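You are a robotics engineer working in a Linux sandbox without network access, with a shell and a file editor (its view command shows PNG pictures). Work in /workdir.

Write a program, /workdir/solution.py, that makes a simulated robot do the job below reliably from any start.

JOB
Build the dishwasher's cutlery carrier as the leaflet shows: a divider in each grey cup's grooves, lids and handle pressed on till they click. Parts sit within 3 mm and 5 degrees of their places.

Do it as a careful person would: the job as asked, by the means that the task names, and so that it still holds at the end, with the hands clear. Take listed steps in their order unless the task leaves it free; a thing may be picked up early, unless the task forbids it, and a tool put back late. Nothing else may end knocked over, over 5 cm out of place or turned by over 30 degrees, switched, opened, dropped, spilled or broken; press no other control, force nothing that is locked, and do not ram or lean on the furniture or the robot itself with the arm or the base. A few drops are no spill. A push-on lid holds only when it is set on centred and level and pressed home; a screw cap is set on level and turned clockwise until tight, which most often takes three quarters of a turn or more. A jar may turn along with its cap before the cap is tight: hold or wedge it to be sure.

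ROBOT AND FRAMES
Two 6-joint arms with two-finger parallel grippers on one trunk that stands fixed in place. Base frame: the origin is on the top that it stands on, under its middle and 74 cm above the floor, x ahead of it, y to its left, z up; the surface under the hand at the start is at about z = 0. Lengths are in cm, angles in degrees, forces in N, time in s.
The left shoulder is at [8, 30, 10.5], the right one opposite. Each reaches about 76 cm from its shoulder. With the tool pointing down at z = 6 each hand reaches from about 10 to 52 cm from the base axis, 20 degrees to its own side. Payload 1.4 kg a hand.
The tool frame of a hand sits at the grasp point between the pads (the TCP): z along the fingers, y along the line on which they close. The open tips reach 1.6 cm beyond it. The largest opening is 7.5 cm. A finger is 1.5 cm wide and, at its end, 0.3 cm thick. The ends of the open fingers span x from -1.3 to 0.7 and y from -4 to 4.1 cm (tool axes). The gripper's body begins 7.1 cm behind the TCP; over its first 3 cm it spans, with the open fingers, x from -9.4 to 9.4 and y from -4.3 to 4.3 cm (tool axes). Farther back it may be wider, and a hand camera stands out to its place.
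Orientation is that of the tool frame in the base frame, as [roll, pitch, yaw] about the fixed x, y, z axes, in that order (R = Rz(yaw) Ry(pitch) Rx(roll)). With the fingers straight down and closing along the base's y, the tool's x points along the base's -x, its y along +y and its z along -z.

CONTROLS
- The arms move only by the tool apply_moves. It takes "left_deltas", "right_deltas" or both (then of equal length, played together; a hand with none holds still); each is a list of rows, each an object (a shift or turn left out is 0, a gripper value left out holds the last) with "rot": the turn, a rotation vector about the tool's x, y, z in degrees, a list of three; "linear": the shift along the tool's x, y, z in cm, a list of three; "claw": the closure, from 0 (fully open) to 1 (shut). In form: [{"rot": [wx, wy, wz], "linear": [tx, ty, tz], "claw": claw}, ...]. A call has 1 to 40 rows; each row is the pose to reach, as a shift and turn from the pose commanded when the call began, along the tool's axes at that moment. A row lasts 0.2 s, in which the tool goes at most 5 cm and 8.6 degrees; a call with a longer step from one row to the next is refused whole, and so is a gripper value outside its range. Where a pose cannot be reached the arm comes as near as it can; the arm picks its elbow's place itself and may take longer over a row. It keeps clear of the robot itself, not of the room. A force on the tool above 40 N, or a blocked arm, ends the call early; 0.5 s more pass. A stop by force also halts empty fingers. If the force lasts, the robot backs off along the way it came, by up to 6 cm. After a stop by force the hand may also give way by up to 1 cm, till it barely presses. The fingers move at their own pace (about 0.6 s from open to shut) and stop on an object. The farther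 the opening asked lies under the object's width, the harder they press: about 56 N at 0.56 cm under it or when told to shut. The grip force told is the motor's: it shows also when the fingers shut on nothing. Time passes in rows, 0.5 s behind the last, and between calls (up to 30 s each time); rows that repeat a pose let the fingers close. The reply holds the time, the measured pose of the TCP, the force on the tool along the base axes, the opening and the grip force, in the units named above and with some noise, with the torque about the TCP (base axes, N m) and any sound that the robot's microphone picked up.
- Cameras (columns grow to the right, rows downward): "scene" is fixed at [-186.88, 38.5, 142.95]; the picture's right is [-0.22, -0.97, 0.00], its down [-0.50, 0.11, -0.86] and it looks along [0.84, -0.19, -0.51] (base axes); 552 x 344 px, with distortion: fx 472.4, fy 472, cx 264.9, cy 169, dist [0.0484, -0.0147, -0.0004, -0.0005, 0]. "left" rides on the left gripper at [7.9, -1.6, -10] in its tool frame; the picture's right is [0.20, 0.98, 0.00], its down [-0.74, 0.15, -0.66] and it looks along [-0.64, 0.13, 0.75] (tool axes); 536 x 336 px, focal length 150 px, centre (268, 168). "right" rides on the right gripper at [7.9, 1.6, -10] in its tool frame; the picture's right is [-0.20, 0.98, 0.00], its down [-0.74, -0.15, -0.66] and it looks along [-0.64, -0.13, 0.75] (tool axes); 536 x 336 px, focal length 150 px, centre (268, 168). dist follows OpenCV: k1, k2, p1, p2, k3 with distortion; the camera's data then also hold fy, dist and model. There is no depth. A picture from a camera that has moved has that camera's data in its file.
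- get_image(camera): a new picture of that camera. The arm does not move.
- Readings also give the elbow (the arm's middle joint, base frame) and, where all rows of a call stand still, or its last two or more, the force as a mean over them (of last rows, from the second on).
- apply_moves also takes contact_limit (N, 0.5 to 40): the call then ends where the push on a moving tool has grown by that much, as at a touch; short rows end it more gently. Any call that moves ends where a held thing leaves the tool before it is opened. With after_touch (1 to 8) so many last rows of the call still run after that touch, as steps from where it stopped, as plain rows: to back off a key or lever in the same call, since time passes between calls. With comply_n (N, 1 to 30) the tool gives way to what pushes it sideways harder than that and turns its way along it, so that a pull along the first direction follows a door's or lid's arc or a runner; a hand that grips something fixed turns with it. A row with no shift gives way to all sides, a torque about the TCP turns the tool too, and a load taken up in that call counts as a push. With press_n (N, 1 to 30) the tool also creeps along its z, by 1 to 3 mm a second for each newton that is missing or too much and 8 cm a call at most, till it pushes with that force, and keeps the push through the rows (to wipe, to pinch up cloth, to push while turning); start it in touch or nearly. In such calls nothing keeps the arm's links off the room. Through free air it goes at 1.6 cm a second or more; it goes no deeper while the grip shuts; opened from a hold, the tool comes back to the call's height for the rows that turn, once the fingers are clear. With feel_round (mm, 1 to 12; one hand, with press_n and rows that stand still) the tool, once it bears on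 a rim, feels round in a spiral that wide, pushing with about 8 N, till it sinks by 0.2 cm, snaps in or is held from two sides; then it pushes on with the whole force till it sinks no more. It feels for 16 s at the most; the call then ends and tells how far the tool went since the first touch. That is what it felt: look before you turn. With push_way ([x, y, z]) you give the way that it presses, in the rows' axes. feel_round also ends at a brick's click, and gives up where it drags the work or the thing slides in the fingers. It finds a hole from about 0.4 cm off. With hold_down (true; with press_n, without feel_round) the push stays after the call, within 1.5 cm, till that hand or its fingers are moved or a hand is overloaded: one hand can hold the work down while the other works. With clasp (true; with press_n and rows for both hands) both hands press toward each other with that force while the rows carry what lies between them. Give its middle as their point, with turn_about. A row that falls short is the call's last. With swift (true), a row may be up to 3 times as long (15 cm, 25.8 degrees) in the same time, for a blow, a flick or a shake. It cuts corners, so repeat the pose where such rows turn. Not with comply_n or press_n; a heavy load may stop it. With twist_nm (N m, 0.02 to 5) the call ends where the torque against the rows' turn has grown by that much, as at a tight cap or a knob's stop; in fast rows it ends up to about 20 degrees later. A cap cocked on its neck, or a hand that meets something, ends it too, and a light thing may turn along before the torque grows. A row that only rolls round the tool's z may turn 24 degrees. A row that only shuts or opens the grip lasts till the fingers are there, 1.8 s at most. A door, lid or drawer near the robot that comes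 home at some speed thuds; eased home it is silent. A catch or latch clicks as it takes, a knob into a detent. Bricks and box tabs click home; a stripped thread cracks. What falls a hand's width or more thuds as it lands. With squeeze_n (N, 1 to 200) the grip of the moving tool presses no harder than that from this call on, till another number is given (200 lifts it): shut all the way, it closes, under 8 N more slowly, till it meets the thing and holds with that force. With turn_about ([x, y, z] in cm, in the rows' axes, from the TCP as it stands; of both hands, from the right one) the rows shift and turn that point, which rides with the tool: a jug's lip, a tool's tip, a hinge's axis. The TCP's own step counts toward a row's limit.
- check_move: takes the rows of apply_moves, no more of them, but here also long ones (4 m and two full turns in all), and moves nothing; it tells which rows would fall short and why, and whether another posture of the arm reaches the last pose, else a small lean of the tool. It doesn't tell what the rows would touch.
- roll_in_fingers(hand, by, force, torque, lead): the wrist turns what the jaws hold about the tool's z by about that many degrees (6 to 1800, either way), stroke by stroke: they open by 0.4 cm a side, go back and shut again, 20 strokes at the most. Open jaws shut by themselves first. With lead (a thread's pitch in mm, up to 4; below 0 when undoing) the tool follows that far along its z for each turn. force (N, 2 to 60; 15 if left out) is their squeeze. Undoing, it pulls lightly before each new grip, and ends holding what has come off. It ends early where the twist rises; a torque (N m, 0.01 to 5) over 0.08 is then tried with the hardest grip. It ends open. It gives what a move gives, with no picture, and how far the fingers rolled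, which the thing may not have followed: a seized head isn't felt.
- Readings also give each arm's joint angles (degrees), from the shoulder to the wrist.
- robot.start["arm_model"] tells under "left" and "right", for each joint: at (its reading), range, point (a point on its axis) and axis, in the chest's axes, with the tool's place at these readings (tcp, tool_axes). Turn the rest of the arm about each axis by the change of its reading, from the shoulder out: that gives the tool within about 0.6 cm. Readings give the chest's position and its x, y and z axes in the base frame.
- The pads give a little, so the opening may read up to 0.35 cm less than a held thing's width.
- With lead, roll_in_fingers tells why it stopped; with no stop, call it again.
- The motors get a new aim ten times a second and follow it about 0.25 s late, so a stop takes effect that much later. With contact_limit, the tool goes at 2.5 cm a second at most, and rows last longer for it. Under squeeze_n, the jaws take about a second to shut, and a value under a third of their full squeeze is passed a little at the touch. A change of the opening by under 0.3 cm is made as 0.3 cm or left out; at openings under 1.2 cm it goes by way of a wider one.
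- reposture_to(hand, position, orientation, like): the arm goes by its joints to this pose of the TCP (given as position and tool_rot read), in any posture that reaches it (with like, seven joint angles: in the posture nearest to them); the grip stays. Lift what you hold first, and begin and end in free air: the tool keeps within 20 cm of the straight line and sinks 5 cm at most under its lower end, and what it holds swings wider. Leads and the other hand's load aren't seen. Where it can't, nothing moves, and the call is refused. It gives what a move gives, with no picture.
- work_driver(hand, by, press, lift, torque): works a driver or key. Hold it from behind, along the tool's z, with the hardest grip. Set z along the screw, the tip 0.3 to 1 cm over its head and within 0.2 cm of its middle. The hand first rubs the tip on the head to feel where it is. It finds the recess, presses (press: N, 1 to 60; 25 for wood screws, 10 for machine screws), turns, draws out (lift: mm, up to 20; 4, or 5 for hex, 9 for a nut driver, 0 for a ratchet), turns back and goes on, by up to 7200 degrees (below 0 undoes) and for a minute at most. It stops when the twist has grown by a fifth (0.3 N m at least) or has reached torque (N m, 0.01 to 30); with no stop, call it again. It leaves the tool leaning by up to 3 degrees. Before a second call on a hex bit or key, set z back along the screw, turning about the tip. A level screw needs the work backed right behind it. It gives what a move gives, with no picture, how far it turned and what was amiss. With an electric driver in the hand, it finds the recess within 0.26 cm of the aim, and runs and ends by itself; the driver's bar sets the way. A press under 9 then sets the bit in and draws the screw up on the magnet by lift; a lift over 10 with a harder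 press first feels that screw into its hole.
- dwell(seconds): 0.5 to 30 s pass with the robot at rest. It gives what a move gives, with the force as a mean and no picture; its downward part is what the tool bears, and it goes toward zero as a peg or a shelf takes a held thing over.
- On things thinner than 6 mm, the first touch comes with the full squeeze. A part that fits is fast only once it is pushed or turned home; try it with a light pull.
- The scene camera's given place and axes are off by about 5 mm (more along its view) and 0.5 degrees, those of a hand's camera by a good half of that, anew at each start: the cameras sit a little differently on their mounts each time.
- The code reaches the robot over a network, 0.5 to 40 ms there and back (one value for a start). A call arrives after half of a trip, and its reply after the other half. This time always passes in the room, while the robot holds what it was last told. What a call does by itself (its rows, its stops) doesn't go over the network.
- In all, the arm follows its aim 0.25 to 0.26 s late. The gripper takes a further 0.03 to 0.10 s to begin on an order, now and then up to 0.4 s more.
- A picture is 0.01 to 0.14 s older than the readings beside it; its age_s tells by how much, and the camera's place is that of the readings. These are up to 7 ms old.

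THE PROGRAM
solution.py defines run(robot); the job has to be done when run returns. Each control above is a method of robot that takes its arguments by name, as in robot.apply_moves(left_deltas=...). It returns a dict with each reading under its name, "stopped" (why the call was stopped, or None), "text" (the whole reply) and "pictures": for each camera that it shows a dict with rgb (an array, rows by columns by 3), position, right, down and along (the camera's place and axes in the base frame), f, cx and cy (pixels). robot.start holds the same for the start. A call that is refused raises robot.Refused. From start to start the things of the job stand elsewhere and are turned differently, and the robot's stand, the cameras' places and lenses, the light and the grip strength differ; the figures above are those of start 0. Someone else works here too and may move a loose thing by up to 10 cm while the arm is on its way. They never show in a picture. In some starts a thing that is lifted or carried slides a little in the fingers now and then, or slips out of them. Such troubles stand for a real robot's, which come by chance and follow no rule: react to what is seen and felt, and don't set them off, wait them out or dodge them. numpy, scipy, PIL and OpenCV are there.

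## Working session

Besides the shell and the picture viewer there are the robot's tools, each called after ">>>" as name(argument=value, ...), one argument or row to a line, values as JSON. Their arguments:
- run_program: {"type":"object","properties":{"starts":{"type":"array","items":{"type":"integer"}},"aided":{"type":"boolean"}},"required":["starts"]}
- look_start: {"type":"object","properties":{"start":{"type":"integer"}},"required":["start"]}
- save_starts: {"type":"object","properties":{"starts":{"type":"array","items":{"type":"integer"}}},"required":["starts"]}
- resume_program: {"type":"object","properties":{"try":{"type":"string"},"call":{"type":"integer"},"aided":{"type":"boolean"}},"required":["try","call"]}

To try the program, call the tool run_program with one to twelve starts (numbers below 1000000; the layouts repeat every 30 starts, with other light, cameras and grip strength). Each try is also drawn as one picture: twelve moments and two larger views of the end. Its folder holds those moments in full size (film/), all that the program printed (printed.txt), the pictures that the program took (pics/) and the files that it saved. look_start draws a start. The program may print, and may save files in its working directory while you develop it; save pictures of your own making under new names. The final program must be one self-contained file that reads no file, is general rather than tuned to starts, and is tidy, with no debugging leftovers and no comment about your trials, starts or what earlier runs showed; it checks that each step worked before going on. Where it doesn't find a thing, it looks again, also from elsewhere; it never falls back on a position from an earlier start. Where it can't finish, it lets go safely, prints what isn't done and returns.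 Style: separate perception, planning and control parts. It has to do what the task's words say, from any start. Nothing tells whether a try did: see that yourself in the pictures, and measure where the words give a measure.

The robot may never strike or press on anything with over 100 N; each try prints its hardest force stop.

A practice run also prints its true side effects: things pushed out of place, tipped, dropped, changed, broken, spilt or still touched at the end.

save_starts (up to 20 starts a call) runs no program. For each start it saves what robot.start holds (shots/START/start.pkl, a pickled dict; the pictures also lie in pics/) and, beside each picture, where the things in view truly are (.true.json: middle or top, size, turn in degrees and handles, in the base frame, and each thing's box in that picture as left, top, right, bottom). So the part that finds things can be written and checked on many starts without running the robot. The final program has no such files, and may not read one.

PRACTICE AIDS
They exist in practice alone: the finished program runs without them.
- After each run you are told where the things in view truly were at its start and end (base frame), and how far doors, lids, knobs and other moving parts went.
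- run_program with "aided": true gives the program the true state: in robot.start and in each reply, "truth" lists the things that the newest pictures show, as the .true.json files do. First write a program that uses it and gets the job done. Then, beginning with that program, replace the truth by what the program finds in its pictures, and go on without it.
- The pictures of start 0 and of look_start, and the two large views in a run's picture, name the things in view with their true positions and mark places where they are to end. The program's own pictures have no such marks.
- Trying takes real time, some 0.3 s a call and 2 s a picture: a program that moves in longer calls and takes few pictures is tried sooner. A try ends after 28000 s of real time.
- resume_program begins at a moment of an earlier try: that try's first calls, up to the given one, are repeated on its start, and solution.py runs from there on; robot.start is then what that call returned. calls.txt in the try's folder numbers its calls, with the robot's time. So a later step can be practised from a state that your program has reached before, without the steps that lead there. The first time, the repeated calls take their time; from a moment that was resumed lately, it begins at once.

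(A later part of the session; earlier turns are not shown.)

```bash
cd /workdir && cat src/e_planning.py
```

```text
# ======================================================================================
# Planning
# ======================================================================================

class Room:
    """What one arm has to keep clear of, with the other one parked or where it is."""

    FAR = 4.0

    def __init__(self, world, hand, without=(), other_parked=False):
        self.hand, other = hand, world.other(hand)
        self.things = [(part.kind, np.float32(inverse(part.pose()))) for part in world.parts
                       if part.parent is not hand and part not in without] + [(TRUNK, np.eye(4))]
        frames = other.frames(parked_joints(other.sign) if other_parked else other.joints)
        self.other = [np.float32(row[::2]) for row in arm_balls(frames)]

    def gaps(self, points, radii=0.0):
        """How far the balls of each row stay from all things, up to FAR."""
        points, radii = np.float32(points), np.broadcast_to(np.float32(radii), points.shape[1])
        gaps, reach = np.full(points.shape[:2], self.FAR), self.FAR + radii[:, None]
        for kind, to_own in self.things:
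            own = carry(to_own, points)
            near = np.nonzero(((own > kind.plain.low - reach) & (own < kind.plain.high + reach)).all(2))
            gaps[near] = np.minimum(gaps[near], kind.distance(own[near]) - radii[near[1]])
        return gaps.min(1)

    def clearance(self, joints, dots, floor=0.0):
        """The least gap at each posture. The dots, in the tool frame, outline the fingers and what they hold."""
        frames = self.hand.frames(joints)
        centres, radii = arm_balls(frames)
        dots = carry(frames[-1], dots)
        to_other = np.linalg.norm(np.float32(centres[:, ::2, None]) - self.other[0], axis=3) - self.other[1]
        to_base = np.linalg.norm(centres[:, 13:] - arm_base(self.hand.sign)[:3, 3], axis=2) - radii[13:]
        return np.minimum.reduce([self.gaps(centres, radii), self.gaps(dots),
                                  (centres[..., 2] - radii).min(1) - 3, dots[..., 2].min(1) - floor,
                                  (to_other.min(2) - radii[::2]).min(1) - 3, to_base.min(1) - 7])

    def aloft(self, postures, dots):
        """Which postures are free and keep the hand above whatever else may stand on the table."""
        high = self.hand.frames(postures)[-1][:, 2, 3] > 16
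        high[high] = self.clearance(postures[high], dots, floor=2.5) > 2
        return high

    def route(self, start, goal, dots, rng):
        """Postures that lead from start to goal through free air: two trees grow from the ends till they meet."""
        at_start, at_goal = self.clearance(np.array([start, goal]), dots, floor=2.5)

        def farthest(a, b):
            path = beads_of_joints(a, b)
            from_start, to_goal = (np.abs(path - end).max(1) for end in (start, goal))
            needed = np.minimum(np.minimum(at_start + from_start / 15, at_goal + to_goal / 15) - 0.2, 1.5)
            blocked = np.nonzero(self.clearance(path, dots, floor=2.5) < needed)[0]
            return path[max(blocked[0] - 2, 0)] if len(blocked) else b

        def straightened(corners):
            stops = np.concatenate([np.linspace(a, b, 4)[:-1] for a, b in zip(corners, corners[1:])] + [corners[-1:]])
            kept = [0]
            while kept[-1] < len(stops) - 1:
                kept.append(next(k for k in range(len(stops) - 1, kept[-1], -1)
                                 if k == kept[-1] + 1 or np.allclose(farthest(stops[kept[-1]], stops[k]), stops[k])))
            return stops[kept]

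        if np.allclose(farthest(start, goal), goal):
            return [start, goal]
        vias = (start + rng.uniform(-0.1, 1.1, (500, 6)) * (goal - start) + rng.normal(0, 1, (500, 6)) * [8, 10, 10, 10, 15, 20]
                + rng.uniform(0, 1, (500, 6)) * [0, -30, -10, -30, 0, 0])
        vias = np.clip(vias, JOINT_LOW + 4, JOINT_HIGH - 4)
        vias = vias[self.aloft(vias, dots)]
        trees = [[start]], [[goal]]
        for count, via in enumerate(sorted(vias, key=lambda via: effort(start, via) + effort(via, goal))):
            for tree in trees[::(-1) ** count]:
                chain = min(tree, key=lambda chain: effort(chain[-1], via))
                via = farthest(chain[-1], via)
                tree.append(chain + [via])
            if np.allclose(trees[0][-1][-1], trees[1][-1][-1]):
                return straightened(straightened(trees[1][-1] + trees[0][-1][-2::-1])[::-1])
        raise Setback(f"no free way for the {self.hand.side} arm")


def effort(start, end):
    return np.linalg.norm((end - start) * [1, 1, 1, 0.7, 0.5, 0.3])


def beads_of_joints(start, end, step=2.0):
    count = int(np.ceil(np.max(np.abs(end - start) * [1, 1, 1, 0.7, 0.5, 0.4]) / step)) + 1
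    return np.linspace(start, end, max(count, 2))


def finger_dots(opening, shut=None):
    """Points along the edges of both fingers, in the tool frame, and along their ends while they close that far."""
    stages = [(opening, 8)] + [(width, 4) for width in np.arange(shut or opening, opening, 0.6)]
    return np.concatenate([beads(corners[k], corners[k + 4], 0.6)
                           for width, edges in stages for corners in finger_corners(width) for k in range(edges)])


def survey_joints(sign, swing, roll=0):
    """A high posture that looks over the table; swing turns the arm toward the trunk and roll the camera."""
    joints = solve_joints(sign, pointing_down([26, 30 * sign, 26], 0, 30))
    joints[[0, 5]] = swing, roll
    return joints


def parked_joints(sign):
    return survey_joints(sign, -25)


SWEEP = [(-50, 100), (-10, 100), (30, 100), (70, 90), (80, 30), (65, -100), (15, -100), (-35, -100)]


def side_views(world, picture, seat):
    """Postures from which the picture's camera sees a seat's mouth best from across its length."""
    hand, (x, y) = picture.hand, Entry.figures(seat.kind)[0]
    targets = carry(seat.pose(), np.array(list(itertools.product((x, -x), (y + 0.4, -y - 0.4),
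                                                                 seat.depth + np.array([0.3, 3])))))
    postures = world.rng.uniform([-40, -30, 30, -30, 35, -112], [110, 70, 150, 80, 145, 112], (20000, 6))
    cameras = hand.camera_at(postures)
    rays, seen = targets - cameras[:, None, :3, 3], carry(inverse(cameras), targets)
    distances = np.linalg.norm(rays, axis=2)
    merits = (picture.shows(seen) * (seen[..., 2] > 0.7 * distances) * (distances.min(1, keepdims=True) > 15)
              * np.linalg.norm(np.cross(rays, seat.pose()[:3, 0]), axis=2) / distances ** 2)
    room, chosen = Room(world, hand), np.argsort(-merits.sum(1))[:1500]
    chosen = chosen[room.aloft(postures[chosen], finger_dots(hand.opening))][:150]
    for k in chosen:
        for kind, to_own in room.things:
            merits[k] *= ~kind.plain.hides(carry(to_own, cameras[k, None, :3, 3])[0], carry(to_own, targets))
    ends = merits[chosen].reshape(len(chosen), 2, -1).sum(2)
    return postures[chosen[np.argsort(-np.sqrt(ends).sum(1))]]


class Grip:
    """A way to hold a part: the tool's pose in the part's axes, the width held and the opening to let go."""

    BACK = shift(0, 0, -4.6)

    def __init__(self, pose, width, opening, cost=0.0):
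        self.pose, self.width, self.opening, self.cost = pose, width, opening, cost


@functools.cache
def grips_of(kind):
    """All grips on a part that leave the fingers clear of the rest of it."""
    if kind in CUPS:
        ways = [((side * 2.75, y, 8.9), 90, 0.3, 2.6, 0) for side in (1, -1) for y in (-2, 2)]
        ways += [((0, side * 4.35, z), 0, 0.3, 2.6, cost) for side in (1, -1) for z, cost in ((8.9, 0.3), (9.4, 0.8))]
    elif kind in LIDS:
        ways = [((0, 0, 2.8), 0, 1.15, 3.2, 0), ((0, 0, 2.8), 90, 3.0, 5.2, 0.8)]
    elif kind is DIVIDER:
        ways = [((0, 0, z), 0, 0.27, 2.2, cost) for z, cost in ((8.2, 0), (8.7, 0.5))]
    elif kind is HANDLE:
        ways = [((x, 0, 16.7), 0, 2.35, 5.0, abs(x) / 3) for x in (-3.5, 0, 3.5)]
    else:
        ways = [((x, 0, 2.9), 90, 0.2, 2.6, abs(x) / 10) for x in (-6.2, 0, 6.2)]
    grips = [Grip(pointing_down(point, facing + about, pitch), width, opening, cost + abs(pitch - 15) / 20)
             for point, facing, width, opening, cost in ways
             for about in (0, 180) for pitch in (-20, -10, 0, 10, 17, 24, 30, 36, 43, 50)]
    return [grip for grip in grips if kind.distance(carry(grip.pose, finger_dots(grip.opening))).min() > 0.1]


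class Place:
    """Where a part is taken or left, and the poses by which it gets there."""

    def __init__(self, pose, way=(), entry=None):
        self.pose, self.way, self.entry = pose, list(way) or [raised(pose, 3)], entry


class Entry:
    """How a part goes into its seat: leaning, it dips in with one corner, is drawn to the walls and set upright."""

    def __init__(self, seat, corner, flip):
        self.seat, self.corner, self.flip = seat, np.array(corner), turn("z", flip)
        self.half, self.leans, self.dip, self.back, self.over = self.figures(seat.kind)
        self.tip = shift(*self.corner * self.half, 0)

    @staticmethod
    def figures(kind):
        """Half the entering size, the leans, the dip, and the corner's offsets before and after it is drawn."""
        if kind in CUPS:
            return (2.9, 4.5), (8, 5), 0.5, (-0.25, -0.35), (0.3, 0.25)
        if kind in LIDS:
            return (2.55, 4.15), (7, 4.5), 0.4, (-0.35, -0.35), (0.25, 0.25)
        if kind is DIVIDER:
            return (2.55, 0), (12, 0), 0.55, (-0.6, 0), (0.35, 0)
        return (13.75, 1.0), (0, 16), 0.45, (0, -0.4), (0, 0.5)

    def pose(self, height, toward=(0, 0), leaning=(0, 0)):
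        """The part's pose with its leading corner that high over its final place."""
        about_y, about_x = self.corner * self.leans * leaning
        at_tip = shift(*self.corner * toward, height) @ turn("y", about_y) @ turn("x", -about_x)
        return self.seat.pose() @ self.tip @ at_tip @ inverse(self.tip) @ self.flip

    def approach(self):
        """Poses that lead to the waiting one; the handle comes in from the side, astride the cups."""
        aside = [self.pose(self.seat.depth + 2, (0, 8 * self.corner[0]), (1, 1))]
        return aside * (self.seat.kind is HANDLE) + [self.waiting()]

    def waiting(self):
        return self.pose(self.seat.depth + 1.5, (0.7 * (self.seat.kind in CUPS), 0), (1, 1))

    def poised(self):
        return self.pose(self.seat.depth + 0.35, self.back, (1, 1))

    def stages(self, sweep):
        """For each rim that the part has to pass, its paths as speed and poses.

        In the direction in which no leaning helps, the part is swept to and fro on the rim till it drops in.
        """
        def feel(height, toward=(0, 0), leaning=(0, 0)):
            return [self.pose(height, toward + way * sweep * unguided, leaning) for way in (0, 1, -1, 0)]

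        low, drawn, unguided = self.seat.depth - self.dip, (self.back[0], self.over[1]), np.equal(self.leans, 0)
        dip = [self.pose(low, self.back, (1, 1))]
        rise = [self.pose(low, drawn, (1, 1)), self.pose(low, drawn, (1, 0)), self.pose(low, (self.over[0], 0), (1, 0)),
                self.pose(low, (self.over[0], 0)), self.pose(low - 0.3)]
        if self.seat.depth > GROOVE_DEPTH:
            return [[(0.4, dip + rise)], [(0.15, feel(GROOVE_DEPTH - 0.35) + [self.pose(GROOVE_DEPTH - 0.9)])]]
        if unguided.any():
            return [[(0.15, feel(low, self.back, (1, 1))), (0.4, rise)], [(0.4, [self.pose(low - 1.2)])]]
        return [[(0.4, dip + rise)]]

    def reached(self, pose, wanted):
        """Whether a part at this pose is as low as wanted, and not beside the seat."""
        aside = np.abs((inverse(self.seat.pose()) @ pose)[:2, 3])
        return (self.height(pose) < self.height(wanted) + 0.45
                and np.all(aside < (0.7, 0.35 if self.seat.kind is DIVIDER else 0.7)))

    def height(self, pose):
        """How far the highest corner of a part at this pose is above its final place."""
        return carry(inverse(self.seat.pose()) @ pose, CUBE * [*self.half, 0])[:, 2].max()

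    def place(self):
        return Place(self.pose(0), self.approach() + [self.poised(), self.pose(self.seat.depth)], self)


class Seat:
    """A place in the carrier or a stand: what goes there, into which part, how deep, and with how much play."""

    def __init__(self, kind, holder, local, depth, play):
        self.kind, self.holder, self.local, self.depth, self.play = kind, holder, local, depth, play
        self.slack = play + spread(0, 0, 0.5, 0.5, 0.5, 0)
        self.part, self.pushes = None, 0

    def pose(self):
        return self.holder.pose() @ self.local

    def fill(self, part, doubt=0.0):
        """Takes the part to sit here, or up to about `doubt` higher."""
        self.part = part
        part.put(self.holder, self.local, self.play + spread(0, 0, doubt, 0, 0, 0), self.slack)

    def rise(self):
        """How high its part stands above its place."""
        return (inverse(self.local) @ self.part.local())[2, 3]

    def places(self):
        both = Entry.figures(self.kind)[1][1] > 0
        return [Entry(self, (x, y), flip).place() for x in (1, -1) for y in (1, -1)[:1 + both] for flip in (0, 180)]


class Step:
    """One hand takes a part with a grip and leaves it at a place."""

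    def __init__(self, part=None, hand=None, grip=None, place=None, cost=np.inf):
        self.part, self.hand, self.grip, self.place, self.cost = part, hand, grip, place, cost


class Mover:
    """Finds the best way to bring one part somewhere, setting it down in between if need be."""

    RELAY_COST = 2.0

    def __init__(self, world, part, along=(), whim=0.0):
        self.part, self.grips = part, grips_of(part.kind)
        self.held = isinstance(part.parent, Hand)
        if self.held:
            self.grips = self.grips + [Grip(inverse(part.local()), part.parent.grip.width, part.parent.grip.opening)]
        self.options = [(hand, grip) for hand in world.hands.values() for grip in self.grips]
        self.grip_costs = [grip.cost for _, grip in self.options] + world.rng.uniform(0, whim, len(self.options))
        self.rooms = {hand: Room(world, hand, [part, *along], other_parked=True) for hand in world.hands.values()}
        self.room = next(iter(self.rooms.values()))

    def postures(self, place):
        """The joints for every hand and grip: at the place, drawn back from it and on the way to it."""
        grips = np.array([grip.pose for grip in self.grips])[:, None]
        tools = np.concatenate([place.pose @ grips, place.pose @ grips @ Grip.BACK, place.way @ grips], 1)
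        return np.concatenate([hand.joints_for(tools) for hand in self.rooms])

    def reach_costs(self, place):
        joints = self.postures(place)
        room = joint_room(joints).min(1)
        return np.where(room > 3 - self.held, 8 / np.maximum(room, 1) + np.abs(joints[:, 0, 4] - 90) / 40, np.inf)

    def costs(self, place, wanted=True):
        """What speaks against each of the wanted hands and grips at a place."""
        costs, joints = np.where(wanted, self.reach_costs(place), np.inf), self.postures(place)
        groups = [(hand, grip.opening, grip.width) for hand, grip in self.options]
        for (hand, *widths), group in itertools.groupby(np.nonzero(costs < np.inf)[0], lambda k: groups[k]):
            index = list(group)
            gaps = self.rooms[hand].clearance(joints[index].reshape(-1, 6), finger_dots(*widths)).reshape(len(index), -1).min(1)
            costs[index] += np.where(gaps > 0.2, 0.4 / np.maximum(gaps, 0.1), np.inf)
        return costs

    def fits(self, place):
        """Whether the part itself finds room on its way to an entry."""
        return self.room.gaps(carry(np.array(place.way[:-1]), self.part.kind.dots)).min() > 0.05

    def taking(self):
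        if self.held:
            return np.array([0 if option == (self.part.parent, self.grips[-1]) else np.inf for option in self.options])
        return self.costs(Place(self.part.pose())) + self.grip_costs

    def direct(self, goals):
        steps = [Step(self.part, *self.options[costs.argmin()], goal, costs.min()) for goal in goals
                 for costs in [self.taking + self.costs(goal, self.taking < np.inf)]]
        return cheapest(steps)

    def spots(self, avoid=(), count=7):
        """Free places on the table in front of the robot, the roomiest first, each turned in many ways."""
        grid = np.array(list(itertools.product(range(16, 42, 2), range(-24, 15, 2), [1.0])))
        ring = carry(turn("z", np.arange(0, 360, 20)), np.array([[3.0, 0, 0], [5.5, 0, 0]])).reshape(-1, 3)
        merits = self.room.gaps(grid[:, None] + ring)
        merits = np.where(merits > 0.6, merits - np.abs(grid[:, 0] - 28) / 15, -np.inf)
        for point in avoid:
            merits[np.linalg.norm(grid[:, :2] - point[:2], axis=1) < 8] = -np.inf
        spots = []
        while len(spots) < count and merits.max() > -np.inf:
            spots.append(grid[np.argmax(merits)])
            merits[np.linalg.norm(grid - spots[-1], axis=1) < 6] = -np.inf
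        return [Place(on_table(*spot[:2], yaw)) for spot in spots for yaw in range(0, 360, 30)]

    def relayed(self, goals):
        """The first step of the best way over a spot on the table."""
        leaving = np.min([self.costs(goal) for goal in goals], 0) + self.grip_costs
        spots = self.spots()
        wanted = np.minimum(self.taking, leaving) < np.inf
        table = np.array([self.reach_costs(spot) for spot in spots])
        checked = set()
        while len(spots):
            totals = (table + self.taking).min(1) + (table + leaving).min(1) + self.RELAY_COST
            best = np.argmin(totals)
            if best in checked or totals[best] == np.inf:
                return Step(self.part, *self.options[np.argmin(table[best] + self.taking)], spots[best], totals[best])
            table[best] = self.costs(spots[best], wanted)
            checked.add(best)
        return Step()


def cheapest(steps):
    return min(steps, key=lambda step: step.cost, default=Step())


def choose_step(world, parts, seat, whim):
    """The best next step toward getting one of the parts into the seat; with whim, other grips get their turn."""
    movers = [Mover(world, part, whim=whim) for part in parts]
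    goals = list(filter(movers[0].fits, seat.places()))
    step = cheapest([mover.direct(goals) for mover in movers])
    if step.cost > 5 and goals and seat.kind in CUPS + LIDS:
        return cheapest([step] + [mover.relayed(goals) for mover in movers])
    return step


HANDY_YAW = 76


def awkwardness(x, y, yaw):
    """How far the carrier stands from where the arms reach it best from above."""
    return np.hypot(x - 22, 0.7 * (y + 10)) + np.maximum(np.abs(yaw % 180 - HANDY_YAW) - 10, 0) / 4


def haul_paths(world, frame):
    """Ways of the carrier to a handier place, the best first: its poses, the points swept and the lids in the way."""
    members, start = frame.members(), np.r_[frame.pose()[:2, 3], heading(frame.pose())]
    lids = [part for part in world.parts if part.kind in LIDS and part.parent is None]
    room = Room(world, world.hands["right"], members + lids)
    dots = np.concatenate([carry(inverse(frame.pose()) @ part.pose(), part.kind.dots[::3]) for part in members])
    goals = np.mgrid[18:31:2, -28:-3:2, 56:110:10].reshape(3, -1).T.astype(float)
    goals[:, 2] = start[2] + (goals[:, 2] - start[2] + 90) % 180 - 90
    gains = awkwardness(*start) - awkwardness(*goals.T) - np.linalg.norm((goals - start) * [1, 1, 0.25], axis=1) / 10
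    options = []
    for gain, goal in sorted(zip(gains, goals), key=lambda pair: -pair[0])[:150]:
        path = on_table(*np.linspace(start, goal, 9).T)
        swept = carry(path, dots)
        gaps = [room.gaps(swept)] + [lid.kind.distance(carry(inverse(lid.pose()), swept.reshape(-1, 3)))
                                     .reshape(9, -1).min(1) for lid in lids]
        blocked, *met = [np.any(row < np.minimum(row[0] - 0.1 + np.arange(9) / 4, 1.2)) for row in gaps]
        if not blocked and gain - 3 * sum(met) > 1.5:
            options.append((gain - 3 * sum(met), path[1:], swept, list(itertools.compress(lids, met))))
    return [option[1:] for option in sorted(options, key=lambda option: -option[0])]


def choose_haul(world, frame):
    """The best step toward drawing the carrier to a handier place: by one of its parts, or a lid out of the way."""
    members = frame.members()
    movers = [(Mover(world, part).taking, Mover(world, part, members)) for part in members if part.kind is not DIVIDER]
    for path, swept, lids in haul_paths(world, frame)[:10]:
        steps = []
        for taking, mover in movers:
            way = path @ inverse(frame.pose()) @ mover.part.pose()
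            costs = taking + mover.costs(Place(way[-1], way), taking < np.inf)
            steps.append(Step(mover.part, *mover.options[costs.argmin()], Place(way[-1], way), costs.min()))
        if lids:
            mover = Mover(world, lids[0])
            steps = [mover.direct(mover.spots(swept.reshape(-1, 3)[::5]))]
        if cheapest(steps).cost < 8:
            return cheapest(steps)
    return Step()
```

```bash
cd /workdir && cat src/g_job.py; cat solution.py; cat dev/harness.py; cat dev/view.py; cat dev/summ.py
```

```text
# ======================================================================================
# The job
# ======================================================================================

class Builder:
    """Works through the leaflet, checking each step and looking again when one fails."""

    EASY = 4.5

    def __init__(self, robot):
        self.world = world = World()
        self.arms = {hand: Arm(robot, world, side) for side, hand in world.hands.items()}
        self.frame, self.seats, self.racks, self.setbacks = world.add(FRAME), [], {}, 0
        for kind in [GREEN_CUP, GREEN_LID] + [BLUE_LID] * 3:
            world.add(kind)
        for kind, stand, xs in ((DIVIDER, DIVIDER_STAND, (-DIVIDER_PITCH, 0, DIVIDER_PITCH)), (HANDLE, HANDLE_STAND, (0,))):
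            holder = world.add(stand)
            for x in xs:
                rack = Seat(kind, holder, shift(x, 0, STAND_FLOOR), stand.plain.high[2] - STAND_FLOOR,
                            spread(0.1, 0.07, 0.02, 1, 0.2, 0.5))
                rack.fill(world.add(kind))
                self.racks[rack.part] = rack
        for kind in [LEAFLET] + [GREY_CUP] * 3:
            world.add(kind)

    def note(self, *words):
        pass

    # Looking

    def survey(self):
        """Sweeps both cameras over the table and finds what is on it."""
        pictures = []
        for arm in self.arms.values():
            arm.rise()
        for hand, arm in self.arms.items():
            for count, view in enumerate(SWEEP):
                arm.follow([arm.aim, survey_joints(hand.sign, *view)])
                pictures.append(arm.picture())
                if count < 3:
                    self.world.measure_mount(hand, pictures[-1])
            arm.follow([arm.aim, parked_joints(hand.sign)])
        calibrate(self.world, pictures)
        for root in self.world.missing():
            find(self.world, pictures, root)

    def seek(self, root):
        """Looks for a missing thing from fresh viewpoints, first from those that show where it last was."""
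        def shown(view):
            hand, joints = view
            return self.arms[hand].latest.size_of(root.kind, inverse(hand.camera_at(joints)) @ root.pose())

        views = [(hand, survey_joints(hand.sign, *view + self.world.rng.uniform(-12, 3, 2)))
                 for hand in self.arms if not self.world.load(hand) for view in SWEEP]
        views.sort(key=shown, reverse=True)
        pictures = []
        for batch in (views[:4], views[4:9], views[9:]):
            for hand, joints in sorted(batch, key=lambda view: (view[0].sign, view[1][5] > 0, view[1][0])):
                arm = self.use(hand)
                arm.travel(joints)
                arm.look()
                pictures.append(arm.latest)
            if batch and find(self.world, pictures, root):
                return
        raise Setback(f"cannot find the {root.kind.name}")

    def confirm(self, arms, *parts):
        """Looks at parts; a thing on the table that no camera shows where it should be counts as lost."""
        fits = [item for arm in arms for item in arm.look(*parts).items()]
        for root in {part.root() for part in parts}:
            own = [fit for part, fit in fits if part.root() is root]
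            if root.parent is None and not any(fit.good() for fit in own) and sum(fit.size for fit in own) > 40:
                root.lose()
                raise Setback(f"the {root.kind.name} is not where it was")

    def watcher(self, arm, seat):
        """Brings the other arm's camera round to watch the seat, if there is room for it."""
        other = self.arms[self.world.other(arm.hand)]
        for joints in side_views(self.world, other.picture(), seat)[:4]:
            with contextlib.suppress(Setback):
                other.travel(joints)
                return [other]
        return []

    # Handling

    def use(self, hand):
        """The arm of that hand, the other one having made way."""
        self.park(self.world.other(hand))
        return self.arms[hand]

    def park(self, hand):
        if np.abs(hand.joints - parked_joints(hand.sign)).max() > 5:
            self.arms[hand].travel(parked_joints(hand.sign))

    def pinch(self, arm, part, grip):
        arm.travel(arm.joints_for(part.pose() @ grip.pose @ Grip.BACK), grip.opening)
        self.confirm([arm], part)
        arm.slide(part.pose() @ grip.pose @ shift(0, 0, -3.0))
        try:
            self.confirm([arm], part)
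            arm.settle(part.pose() @ grip.pose, 0.2)
            arm.grip()
            self.note("width", arm.hand.opening)
            if not arm.holds(grip):
                part.root().lose()
                raise Setback(f"missed the {part.kind.name}")
        except Setback:
            self.withdraw(arm, grip)
            raise
        arm.hand.grip = grip

    def withdraw(self, arm, grip):
        arm.set_opening(grip.opening)
        arm.slide(arm.hand.pose() @ Grip.BACK)

    def take(self, arm, part, grip):
        hand = arm.hand
        self.pinch(arm, part, grip)
        off = to_twist(inverse(hand.pose()) @ part.pose() @ grip.pose) * [1, 0, 1, 0, 1, 0]
        part.put(hand, from_twist(off) @ inverse(grip.pose), spread(0.12, 0.04, 0.12, 0.4, 0.6, 0.4, about=grip.pose),
                 spread(0.2, 0.01, 0.4, 0.1, 4, 0.1, about=grip.pose))
        arm.slide(raised(hand.pose(), 3))
        arm.look(part)

    def set_down(self, arm, part, pose):
        arm.travel(arm.joints_for(raised(pose, 3) @ inverse(part.local())))
        arm.look(part)
        arm.slide(raised(pose, -0.1) @ inverse(part.local()), speed=1.0)
        part.lay(pose)

    def enter(self, arm, cameras, part, entry, sweep):
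        """One attempt to bring the part from its waiting pose past the rims of the seat."""
        def tool(pose):
            return pose @ inverse(part.local())

        tip, holder = (part.local() @ entry.flip @ entry.tip)[:3, 3], entry.seat.holder
        self.confirm(cameras, part, holder)
        arm.settle(tool(entry.poised()), 0.25, tip, 2)
        self.confirm(cameras, part, holder)
        arm.settle(tool(entry.poised()), 0.15, tip, 2)
        for paths in entry.stages(sweep):
            for speed, poses in paths:
                arm.slide(*map(tool, poses), speed=speed)
            for camera in cameras:
                camera.look(part, holder)
            self.note("level", entry.height(poses[-1]), entry.height(part.pose()), to_twist(inverse(entry.seat.pose() @ entry.flip) @ part.pose()) * [1, 1, 1, 57, 57, 57])
            if not entry.reached(part.pose(), poses[-1]):
                return False
        return True

    def lower(self, arm, part, seat, tool):
        """Takes a part that is inside its seat down to the bottom, where a lid or the handle has to click."""
        if seat.depth > 1:
            arm.slide(raised(tool, -0.2), speed=1.0, contact_limit=12)
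        return part.kind not in CLICKING or seat not in self.seats or arm.press(seat.pose()[:3, 3])

    def insert(self, arm, part, entry):
        """Seats the held part, trying anew if it meets a rim."""
        def tool(pose):
            return pose @ inverse(part.local())

        seat, cameras, arm.clicked = entry.seat, [arm], False
        arm.travel(arm.joints_for(tool(entry.approach()[0])))
        if len(entry.approach()) > 1:
            arm.look(part, seat.holder)
            arm.slide(tool(entry.waiting()))
        for attempt, sweep in enumerate((0.25, 0.35, 0.35, 0.5)):
            if attempt == (0 if part.kind is HANDLE else 2):
                cameras += self.watcher(arm, seat)
            if self.enter(arm, cameras, part, entry, sweep) and self.lower(arm, part, seat, tool(entry.pose(0))):
                self.note("lowered", entry.height(part.pose()))
                seat.fill(part, 0.2 + max(entry.height(part.pose()), 0))
                return
            self.note("attempt failed")
            arm.slide(tool(entry.pose(seat.depth + 0.5)), tool(entry.waiting()))
            for root in (part, seat.holder.root()):
                root.loosen(root.slack / 4)
        raise Setback(f"the {part.kind.name} does not go in")

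    def carry_out(self, step):
        arm, part, place = self.use(step.hand), step.part, step.place
        self.note(part.kind.name, step.hand.side, "cost", step.cost, step.grip.pose[:3, 3], place.entry.corner if place.entry else place.pose[:2, 3])
        if part.parent is not step.hand:
            self.take(arm, part, step.grip)
        if place.entry:
            self.insert(arm, part, place.entry)
        else:
            self.set_down(arm, part, place.pose)
        self.withdraw(arm, step.grip)
        self.confirm([arm], part)

    def push_home(self, seat):
        """Grips a part that stands too high in its seat and takes it down."""
        part = seat.part
        seat.pushes += 1
        place = Place(raised(part.pose(), -seat.rise()), [part.pose()])
        step = Mover(self.world, part).direct([place])
        self.note("push home", part.kind.name, seat.rise(), step.cost)
        if step.cost < np.inf:
            arm = self.use(step.hand)
            self.pinch(arm, part, step.grip)
            arm.clicked = False
            try:
                self.lower(arm, part, seat, raised(arm.hand.pose(), -seat.rise()))
                seat.fill(part, 0.3)
            finally:
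                self.withdraw(arm, step.grip)
            self.confirm([arm], part)

    def haul(self, step):
        """Draws the carrier across the table by one of its parts."""
        arm, part = self.use(step.hand), step.part
        self.note("haul", part.kind.name, step.hand.side, step.cost, step.place.pose[:2, 3])
        self.pinch(arm, part, step.grip)
        to_tool, to_frame = (inverse(part.pose()) @ pose for pose in (arm.hand.pose(), self.frame.pose()))
        try:
            arm.slide(*[raised(pose, 0.15) @ to_tool for pose in step.place.way], speed=0.8, contact_limit=15)
        finally:
            pose = arm.hand.pose() @ inverse(to_tool) @ to_frame
            self.frame.lay(on_table(*pose[:2, 3], heading(pose)), 0.4)
            self.withdraw(arm, step.grip)
        self.confirm([arm], part, self.frame)

    # The leaflet's order

    def next_seat(self):
        """The first empty seat."""
        if not self.seats:
            way = np.sign(np.cos(np.radians(heading(self.frame.pose()) - HANDY_YAW)))
            self.seats = [Seat(kind, self.frame, shift(way * BAY_PITCH * bay, 0, FRAME_FLOOR), FRAME_WALL - FRAME_FLOOR,
                               spread(0.06, 0.07, 0.02, 0.1, 0.1, 0.6))
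                          for kind, bay in ((GREY_CUP, 1.5), (GREY_CUP, 0.5), (GREY_CUP, -0.5), (GREEN_CUP, -1.5))]
        cups = [seat.part for seat in self.seats[:4]]
        if len(self.seats) == 4 and all(cups):
            snug = spread(0.03, 0.03, 0.02, 0.2, 0.2, 0.4)
            self.seats += [Seat(DIVIDER, cup, shift(0, 0, CUP_FLOOR), CUP_HEIGHT - CUP_FLOOR, snug) for cup in cups[:3]]
            self.seats += [Seat(kind, cup, shift(0, 0, CUP_HEIGHT - LID_SKIRT_HEIGHT), LID_SKIRT_HEIGHT, snug)
                           for cup, kind in zip(cups, [BLUE_LID] * 3 + [GREEN_LID])]
            self.seats += [Seat(HANDLE, self.frame, shift(0, 0, FRAME_FLOOR), SOCKET_TOP - FRAME_FLOOR,
                                spread(0.08, 0.08, 0.03, 1.5, 0.1, 0.3))]
        return next((seat for seat in self.seats if seat.part is None), None)

    def advance(self):
        """Does the next thing that the job needs. Returns False once nothing is left."""
        if not self.frame.found:
            self.seek(self.frame)
        seat = self.next_seat()
        proud = [other for other in self.seats if other.part and other.rise() > 0.4 and other.pushes < 2]
        if proud and not any(map(self.world.load, self.arms)):
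            self.push_home(proud[0])
            return True
        if seat is None:
            return False
        spare = [part for part in self.world.stock
                 if part.kind is seat.kind and all(part is not other.part for other in self.seats)]
        held = [part for part in spare if part.parent in self.arms]
        for part in held or spare:
            if not part.root().found:
                self.seek(part.root())
        step = choose_step(self.world, held or spare, seat, 0.7 * self.setbacks)
        if held and (step.cost == np.inf or self.setbacks % 3 == 2):
            step = self.put_away(held[0])
        elif not held and step.cost > (2 * self.EASY if seat.kind in CUPS + LIDS else self.EASY):
            haul = choose_haul(self.world, self.frame)
            step = haul if haul.cost < np.inf else step
        if step.cost == np.inf:
            raise Setback(f"no way to seat a {seat.kind.name}")
        if step.part.root() is self.frame and not step.place.entry:
            self.haul(step)
        else:
            self.carry_out(step)
        self.setbacks *= seat.part is None
        return True

    def put_away(self, part):
        """The step that returns a held part to its stand or sets it on the table."""
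        mover = Mover(self.world, part)
        return mover.direct(self.racks[part].places() if part in self.racks else mover.spots())

    def work(self):
        for _ in range(80):
            try:
                if not self.advance():
                    return
            except (Setback, ValueError) as setback:
                print("Setback:", setback)
                self.note("SETBACK", repr(setback))
                self.setbacks += 1
                if self.setbacks > 9:
                    return

    def let_go(self, arm, part):
        """Puts a held part away, or else lowers it onto what lies beneath."""
        with contextlib.suppress(Setback):
            step = self.put_away(part)
            if step.cost < np.inf:
                self.carry_out(step)
        if part.parent is arm.hand:
            with contextlib.suppress(Setback):
                arm.slide(raised(arm.hand.pose(), -carry(part.pose(), part.kind.dots)[:, 2].min()), contact_limit=6)
            part.lose()
            self.withdraw(arm, arm.hand.grip)

    def leave(self):
        """Lets go of anything still held, takes the hands away and tells what is left undone."""
        for hand, arm in self.arms.items():
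            with contextlib.suppress(Setback):
                if part := self.world.load(hand):
                    self.let_go(arm, part)
                self.park(hand)
        undone = [part.kind for part in self.world.stock if part.kind in (*CUPS, *LIDS, DIVIDER, HANDLE)]
        for seat in self.seats:
            if seat.part and seat.rise() < 0.4:
                undone.remove(seat.kind)
        print("Not in place: " + ", ".join(kind.name for kind in undone) if undone else "The carrier is built.")


def run(robot):
    builder = Builder(robot)
    try:
        builder.survey()
        builder.work()
    finally:
        builder.leave()
import sys; sys.path.insert(0,'/workdir/dev')
from harness import *
CFG['calls']=1; CFG['ck']=('handle',)
def run(robot): guarded(prog.run,robot)
"""development harness: logs every call, can seed the world from the truth, checkpoints for resume"""
from util import *
import prog, json, traceback
from layouts import things
class Tap:
    def __init__(s,robot): s.r=robot; s.start=robot.start; s.Refused=robot.Refused; s.n=0; s.t=robot.start.get('t',0); s.last=None; s.truth=robot.start.get('truth')
    def __getattr__(s,name):
        f=getattr(s.r,name)
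        def g(**kw):
            s.n+=1; rep=f(**kw); s.last=rep
            if 't' in rep: s.t=rep['t']
            if 'truth' in rep and rep['truth']:
                s.truth=rep['truth']
                for t in tlist(s.truth):
                    TRUTH[:]=[o for o in TRUTH if not (o['name']==t['name'] and np.linalg.norm(np.subtract(o['centre'],t['centre']))<3)]+[t]
            if name!='get_image':
                side='left' if 'left_deltas' in kw else 'right'
                extra=[l for l in rep['text'].split('\n') if not l.startswith(('t:','left_','right_','chest')) and 'joints allow' not in l]
                rows=kw.get(side+'_deltas',[])
                if CFG.get('calls'): out(f"   #{s.n} t={s.t:.1f} {side[0]} rows={len(rows)}",{k:v for k,v in kw.items() if 'deltas' not in k},np.array(rep[side+'_position']),'F',np.array(rep[side+'_wrist_force']),'w',rep[side+'_grip_width'],' | '.join(extra)[:300])
                LOG.append(dict(kind='move',n=s.n,kw=kw,rep={k:v for k,v in rep.items() if k!='pictures'}))
            return rep
        return g
TRUTH=[]; LOG=[]; CFG={}; FILE=[None]
def out(*a):
    if FILE[0] is None: FILE[0]=open('trace.txt','w')
    print(*[('%.2f'%x if isinstance(x,float) else x) for x in a],file=FILE[0],flush=True)
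def flush(): save()
def startno(): return int(os.getcwd().split('start')[-1].split('_')[0])
def tlist(truth): return truth['things'] if isinstance(truth,dict) else (truth or [])
def truth_of(part,truth):
    c=carry(part.pose(),((part.kind.fine.low+part.kind.fine.high)/2)[None])[0]
    T=[t for t in tlist(truth) if KIND.get(t['name']) is part.kind]
    if not T: return None,c
    t=min(T,key=lambda t:np.linalg.norm(t['centre']-c)); return t,c
def pname(p): return p.kind.name.replace(' ','_')+str([q for q in p.world.stock if q.kind is p.kind].index(p))
def snapshot(w): return dict(state=w.state.copy(),cov=np.float32(w.covariance),joints={k:(h.joints,h.opening) for k,h in w.hands.items()},
    parts=[(p.kind.name,p.slot,None if p.parent is None else p.parent.side if isinstance(p.parent,Hand) else w.stock.index(p.parent),p.anchor,p.slack,p.found) for p in w.stock])
KINDS={k.name:k for k in vars(prog).values() if isinstance(k,Kind)}
def restore(d):
    w=World()
    for name,slot,par,anchor,slack,*f in d['parts']:
        p=Part(w,KINDS[name]); p.slot,p.anchor,p.slack,p.found=slot,anchor,slack,f[0] if f else True; w.stock.append(p)
    for p,e in zip(w.stock,d['parts']): p.parent=None if e[2] is None else w.hands[e[2]] if isinstance(e[2],str) else w.stock[e[2]]
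    w.state=d['state'].copy(); w.covariance=np.float64(d['cov'])+1e-10*np.eye(len(w.state))
    for k,h in w.hands.items(): h.joints,h.opening=d['joints'][k]
    return w
def patch(tap):
    pic0=Arm.picture; track0=World.track
    def picture(s):
        p=pic0(s); k=sum(e['kind']=='pic' for e in LOG); p.k=k
        LOG.append(dict(kind='pic',k=k,n=tap.n,t=tap.t,h=s.side,pic={a:b for a,b in tap.last['pictures'][s.side].items() if a!='rgb'},truth=tap.last.get('truth'),before=snapshot(s.world),tag=''))
        return p
    def track(s,hand,pic,wanted=(),**kw):
        T0=hand.pose(); A0={p:(p.anchor,p.local()) for p in s.stock}; fits=track0(s,hand,pic,wanted,**kw)
        for p in s.stock:
            if p.anchor is not A0[p][0]: out('  SLIP',pname(p),to_twist(inverse(A0[p][1])@p.local())*[1,1,1,57,57,57])
        e=[e for e in LOG if e['kind']=='pic'][pic.k]; e['after']=snapshot(s); e['after']['cov']=None; e['wanted']=[s.stock.index(p) for p in wanted]
        txt=''
        for p in wanted:
            f=fits[p]; txt+=f" {pname(p)}:{f.score:.2f}/{f.size:.0f}/{f.share:.2f}{'' if f.good() else ' BAD'}{' SHIFTED' if getattr(f,'shifted',0) else ''}"
            t,c=truth_of(p,e['truth'])
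            if t and CFG.get('err',1): txt+=f" e={c-t['centre']} {((heading(p.pose())-t['yaw']+90)%180-90):.1f} tilt {np.degrees(np.arccos(min(1,p.pose()[2,2]))):.1f}/{t['tilt']}"
        out(f"  pic{pic.k} #{tap.n} t={tap.t:.1f} {hand.side[0]} jump %.2f %.2f"%gap(T0,hand.pose()),txt,'others',' '.join('%.2f'%f.score+(f'!{pname(p)}/{f.size:.0f}/{f.share:.1f}' if f.score<.36 and f.size>40 and f.share>.5 else '') for p,f in fits.items() if p not in wanted))
        return fits
    Arm.picture=picture; World.track=track
    find0=prog.find
    def find(w,pics,root):
        t0=time.process_time(); ok=find0(w,pics,root); t,c=truth_of(root,TRUTH) if ok else (None,None)
        out('  find',pname(root),ok,len(pics),'pics',['%.2f'%r[0] for r in w.log],root.pose()[:2,3],'%.0f'%heading(root.pose()),'err',(c-t['centre'])[:2] if t else '-','%.0fs'%(time.process_time()-t0)); return ok
    prog.find=find
    adv0=Builder.advance
    def advance(b):
        seat=b.next_seat() if b.frame.found else None
        if seat and seat.kind.name in CFG.get('ck',()) and seat.kind.name not in CFG.setdefault('done',[]): CFG['done'].append(seat.kind.name); checkpoint(b,tap,seat.kind.name)
        return adv0(b)
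    Builder.advance=advance
    Builder.note=lambda s,*a: out(f'[{tap.t:.1f} #{tap.n}]',*a)
class Pk(pickle.Pickler):
    def persistent_id(s,o): return ('kind',o.name) if isinstance(o,Kind) else ('tap',) if isinstance(o,Tap) else None
def checkpoint(b,tap,tag=''):
    with open(f'ck_{tap.n}.pkl','wb') as f: Pk(f).dump(b)
    out('CHECKPOINT',tap.n,tag)
def load_checkpoint(path,tap):
    u=pickle.Unpickler(open(path,'rb')); u.persistent_load=lambda i: KINDS[i[1]] if i[0]=='kind' else tap
    return u.load()
def seed(w,s,noise=.3):
    rng=np.random.default_rng(0)
    for t in things(s%30):
        if t['name'] in KIND and t['name']!='divider': w.add(KIND[t['name']],None,tpose(t)@on_table(*rng.normal(0,noise,2),rng.normal(0,3*noise)),spread(.4,.4,.02,.05,.05,2),LOOSE)
    D=[t for t in things(s%30) if t['name']=='divider']
    if not w.all(DIVIDER_STAND): w.add(DIVIDER_STAND,None,on_table(*np.mean([t['centre'][:2] for t in D],0),D[0]['yaw']),spread(.4,.4,.02,.05,.05,2),LOOSE)
    for k in (-1,0,1): w.add(DIVIDER,w.all(DIVIDER_STAND)[0],shift(k*DIVIDER_PITCH,0,STAND_FLOOR),spread(.08,.05,.02,1,.3,.5))
    if not w.all(HANDLE_STAND): w.add(HANDLE_STAND,None,shift(0,0,-1.2)@w.all(HANDLE)[0].pose(),spread(.4,.4,.02,.05,.05,2),LOOSE)
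    w.all(HANDLE)[0].put(w.all(HANDLE_STAND)[0],shift(0,0,STAND_FLOOR),spread(.1,.1,.02,1,.1,.4))
def save():
    pickle.dump(LOG,open('log.pkl','wb'))
def guarded(f,robot):
    tap=Tap(robot); patch(tap); t0=time.time()
    try: f(tap)
    except Exception: out(traceback.format_exc()); print(traceback.format_exc()[-600:])
    finally: save(); print('calls',tap.n,'sim',tap.t,'real %.0f cpu %.0f'%(time.time()-t0,time.process_time()))
"""view.py RUN 'indices' [cols] [scale] [crop x0,y0,x1,y1] ; overlay of the tracked models"""
from harness import *
def load(run):
    import glob
    d=glob.glob(f'/workdir/runs/{run}')[0]
    P=[e for e in pickle.load(open(d+'/log.pkl','rb')) if e['kind']=='pic']
    F=sorted(glob.glob(d+'/pics/*.png'),key=lambda f:int(os.path.basename(f).split('_')[0]))[-len(P):]
    class Lazy(dict):
        def __missing__(s,k): return cv2.imread(s['file'])[...,::-1].copy()
    for e,f in zip(P,F): e['pic']=Lazy(e['pic'],file=f)
    return P
def world_of(e,which='after'):
    d=dict(e.get(which) or e['before'])
    if d['cov'] is None: d['cov']=np.eye(len(d['state']))
    return restore(d)
if __name__=='__main__':
    P=load(sys.argv[1]); idx=eval(sys.argv[2]); cols=int(sys.argv[3]) if len(sys.argv)>3 else 2; S=int(sys.argv[4]) if len(sys.argv)>4 else 2
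    crop=eval(sys.argv[5]) if len(sys.argv)>5 else None; mode=sys.argv[6] if len(sys.argv)>6 else 'o'
    ims=[];labs=[]
    for i in idx:
        e=P[i]; w=world_of(e); h=w.hands[e['h']]; pic=mkpic(h,e['pic'])
        for m in mode:
            im=overlay(w,h,pic,S) if m=='o' else cv2.resize(np.ascontiguousarray((255*(pic.rgb[...,::-1]/255.)**.8).astype(np.uint8)),None,fx=S,fy=S,interpolation=cv2.INTER_CUBIC)
            if crop: im=im[crop[1]*S:crop[3]*S,crop[0]*S:crop[2]*S]
            ims.append(im); labs.append(f"{i} t={e['t']}")
    mont(ims,'/workdir/dev/m.png',cols,1,rot=False,labels=labs)
import sys,glob,re
for d in sorted(glob.glob(f'/workdir/runs/{sys.argv[1]}*')):
    s=''
    for l in open(d+'/trace.txt'):
        m=re.match(r'\[([\d.]+) #(\d+)\] (.*)',l)
        if l.startswith('  SLIP'): s+='S' if len(sys.argv)<3 else '\n'+l.rstrip()
        elif l.startswith('  find') and 'False' in l: s+=' NF:'+l.split()[1]
        elif l.startswith('Traceback'): s+=' CRASH'
        elif m:
            t=m[3]
            if ' cost ' in t: w=t.split(' cost ')[0].split(); s+=' '+''.join(x[0] for x in w[:-1]).replace('gc','c')+w[-1][0].upper()
            elif t.startswith('haul'): s+=' haul'
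            elif t.startswith('push'): s+=' PUSH'
            elif t.startswith('attempt'): s+='x'
            elif t.startswith('SETBACK'): s+=f'!({m[1][:-2]})'
    print(d.split('/')[-1],s)
```

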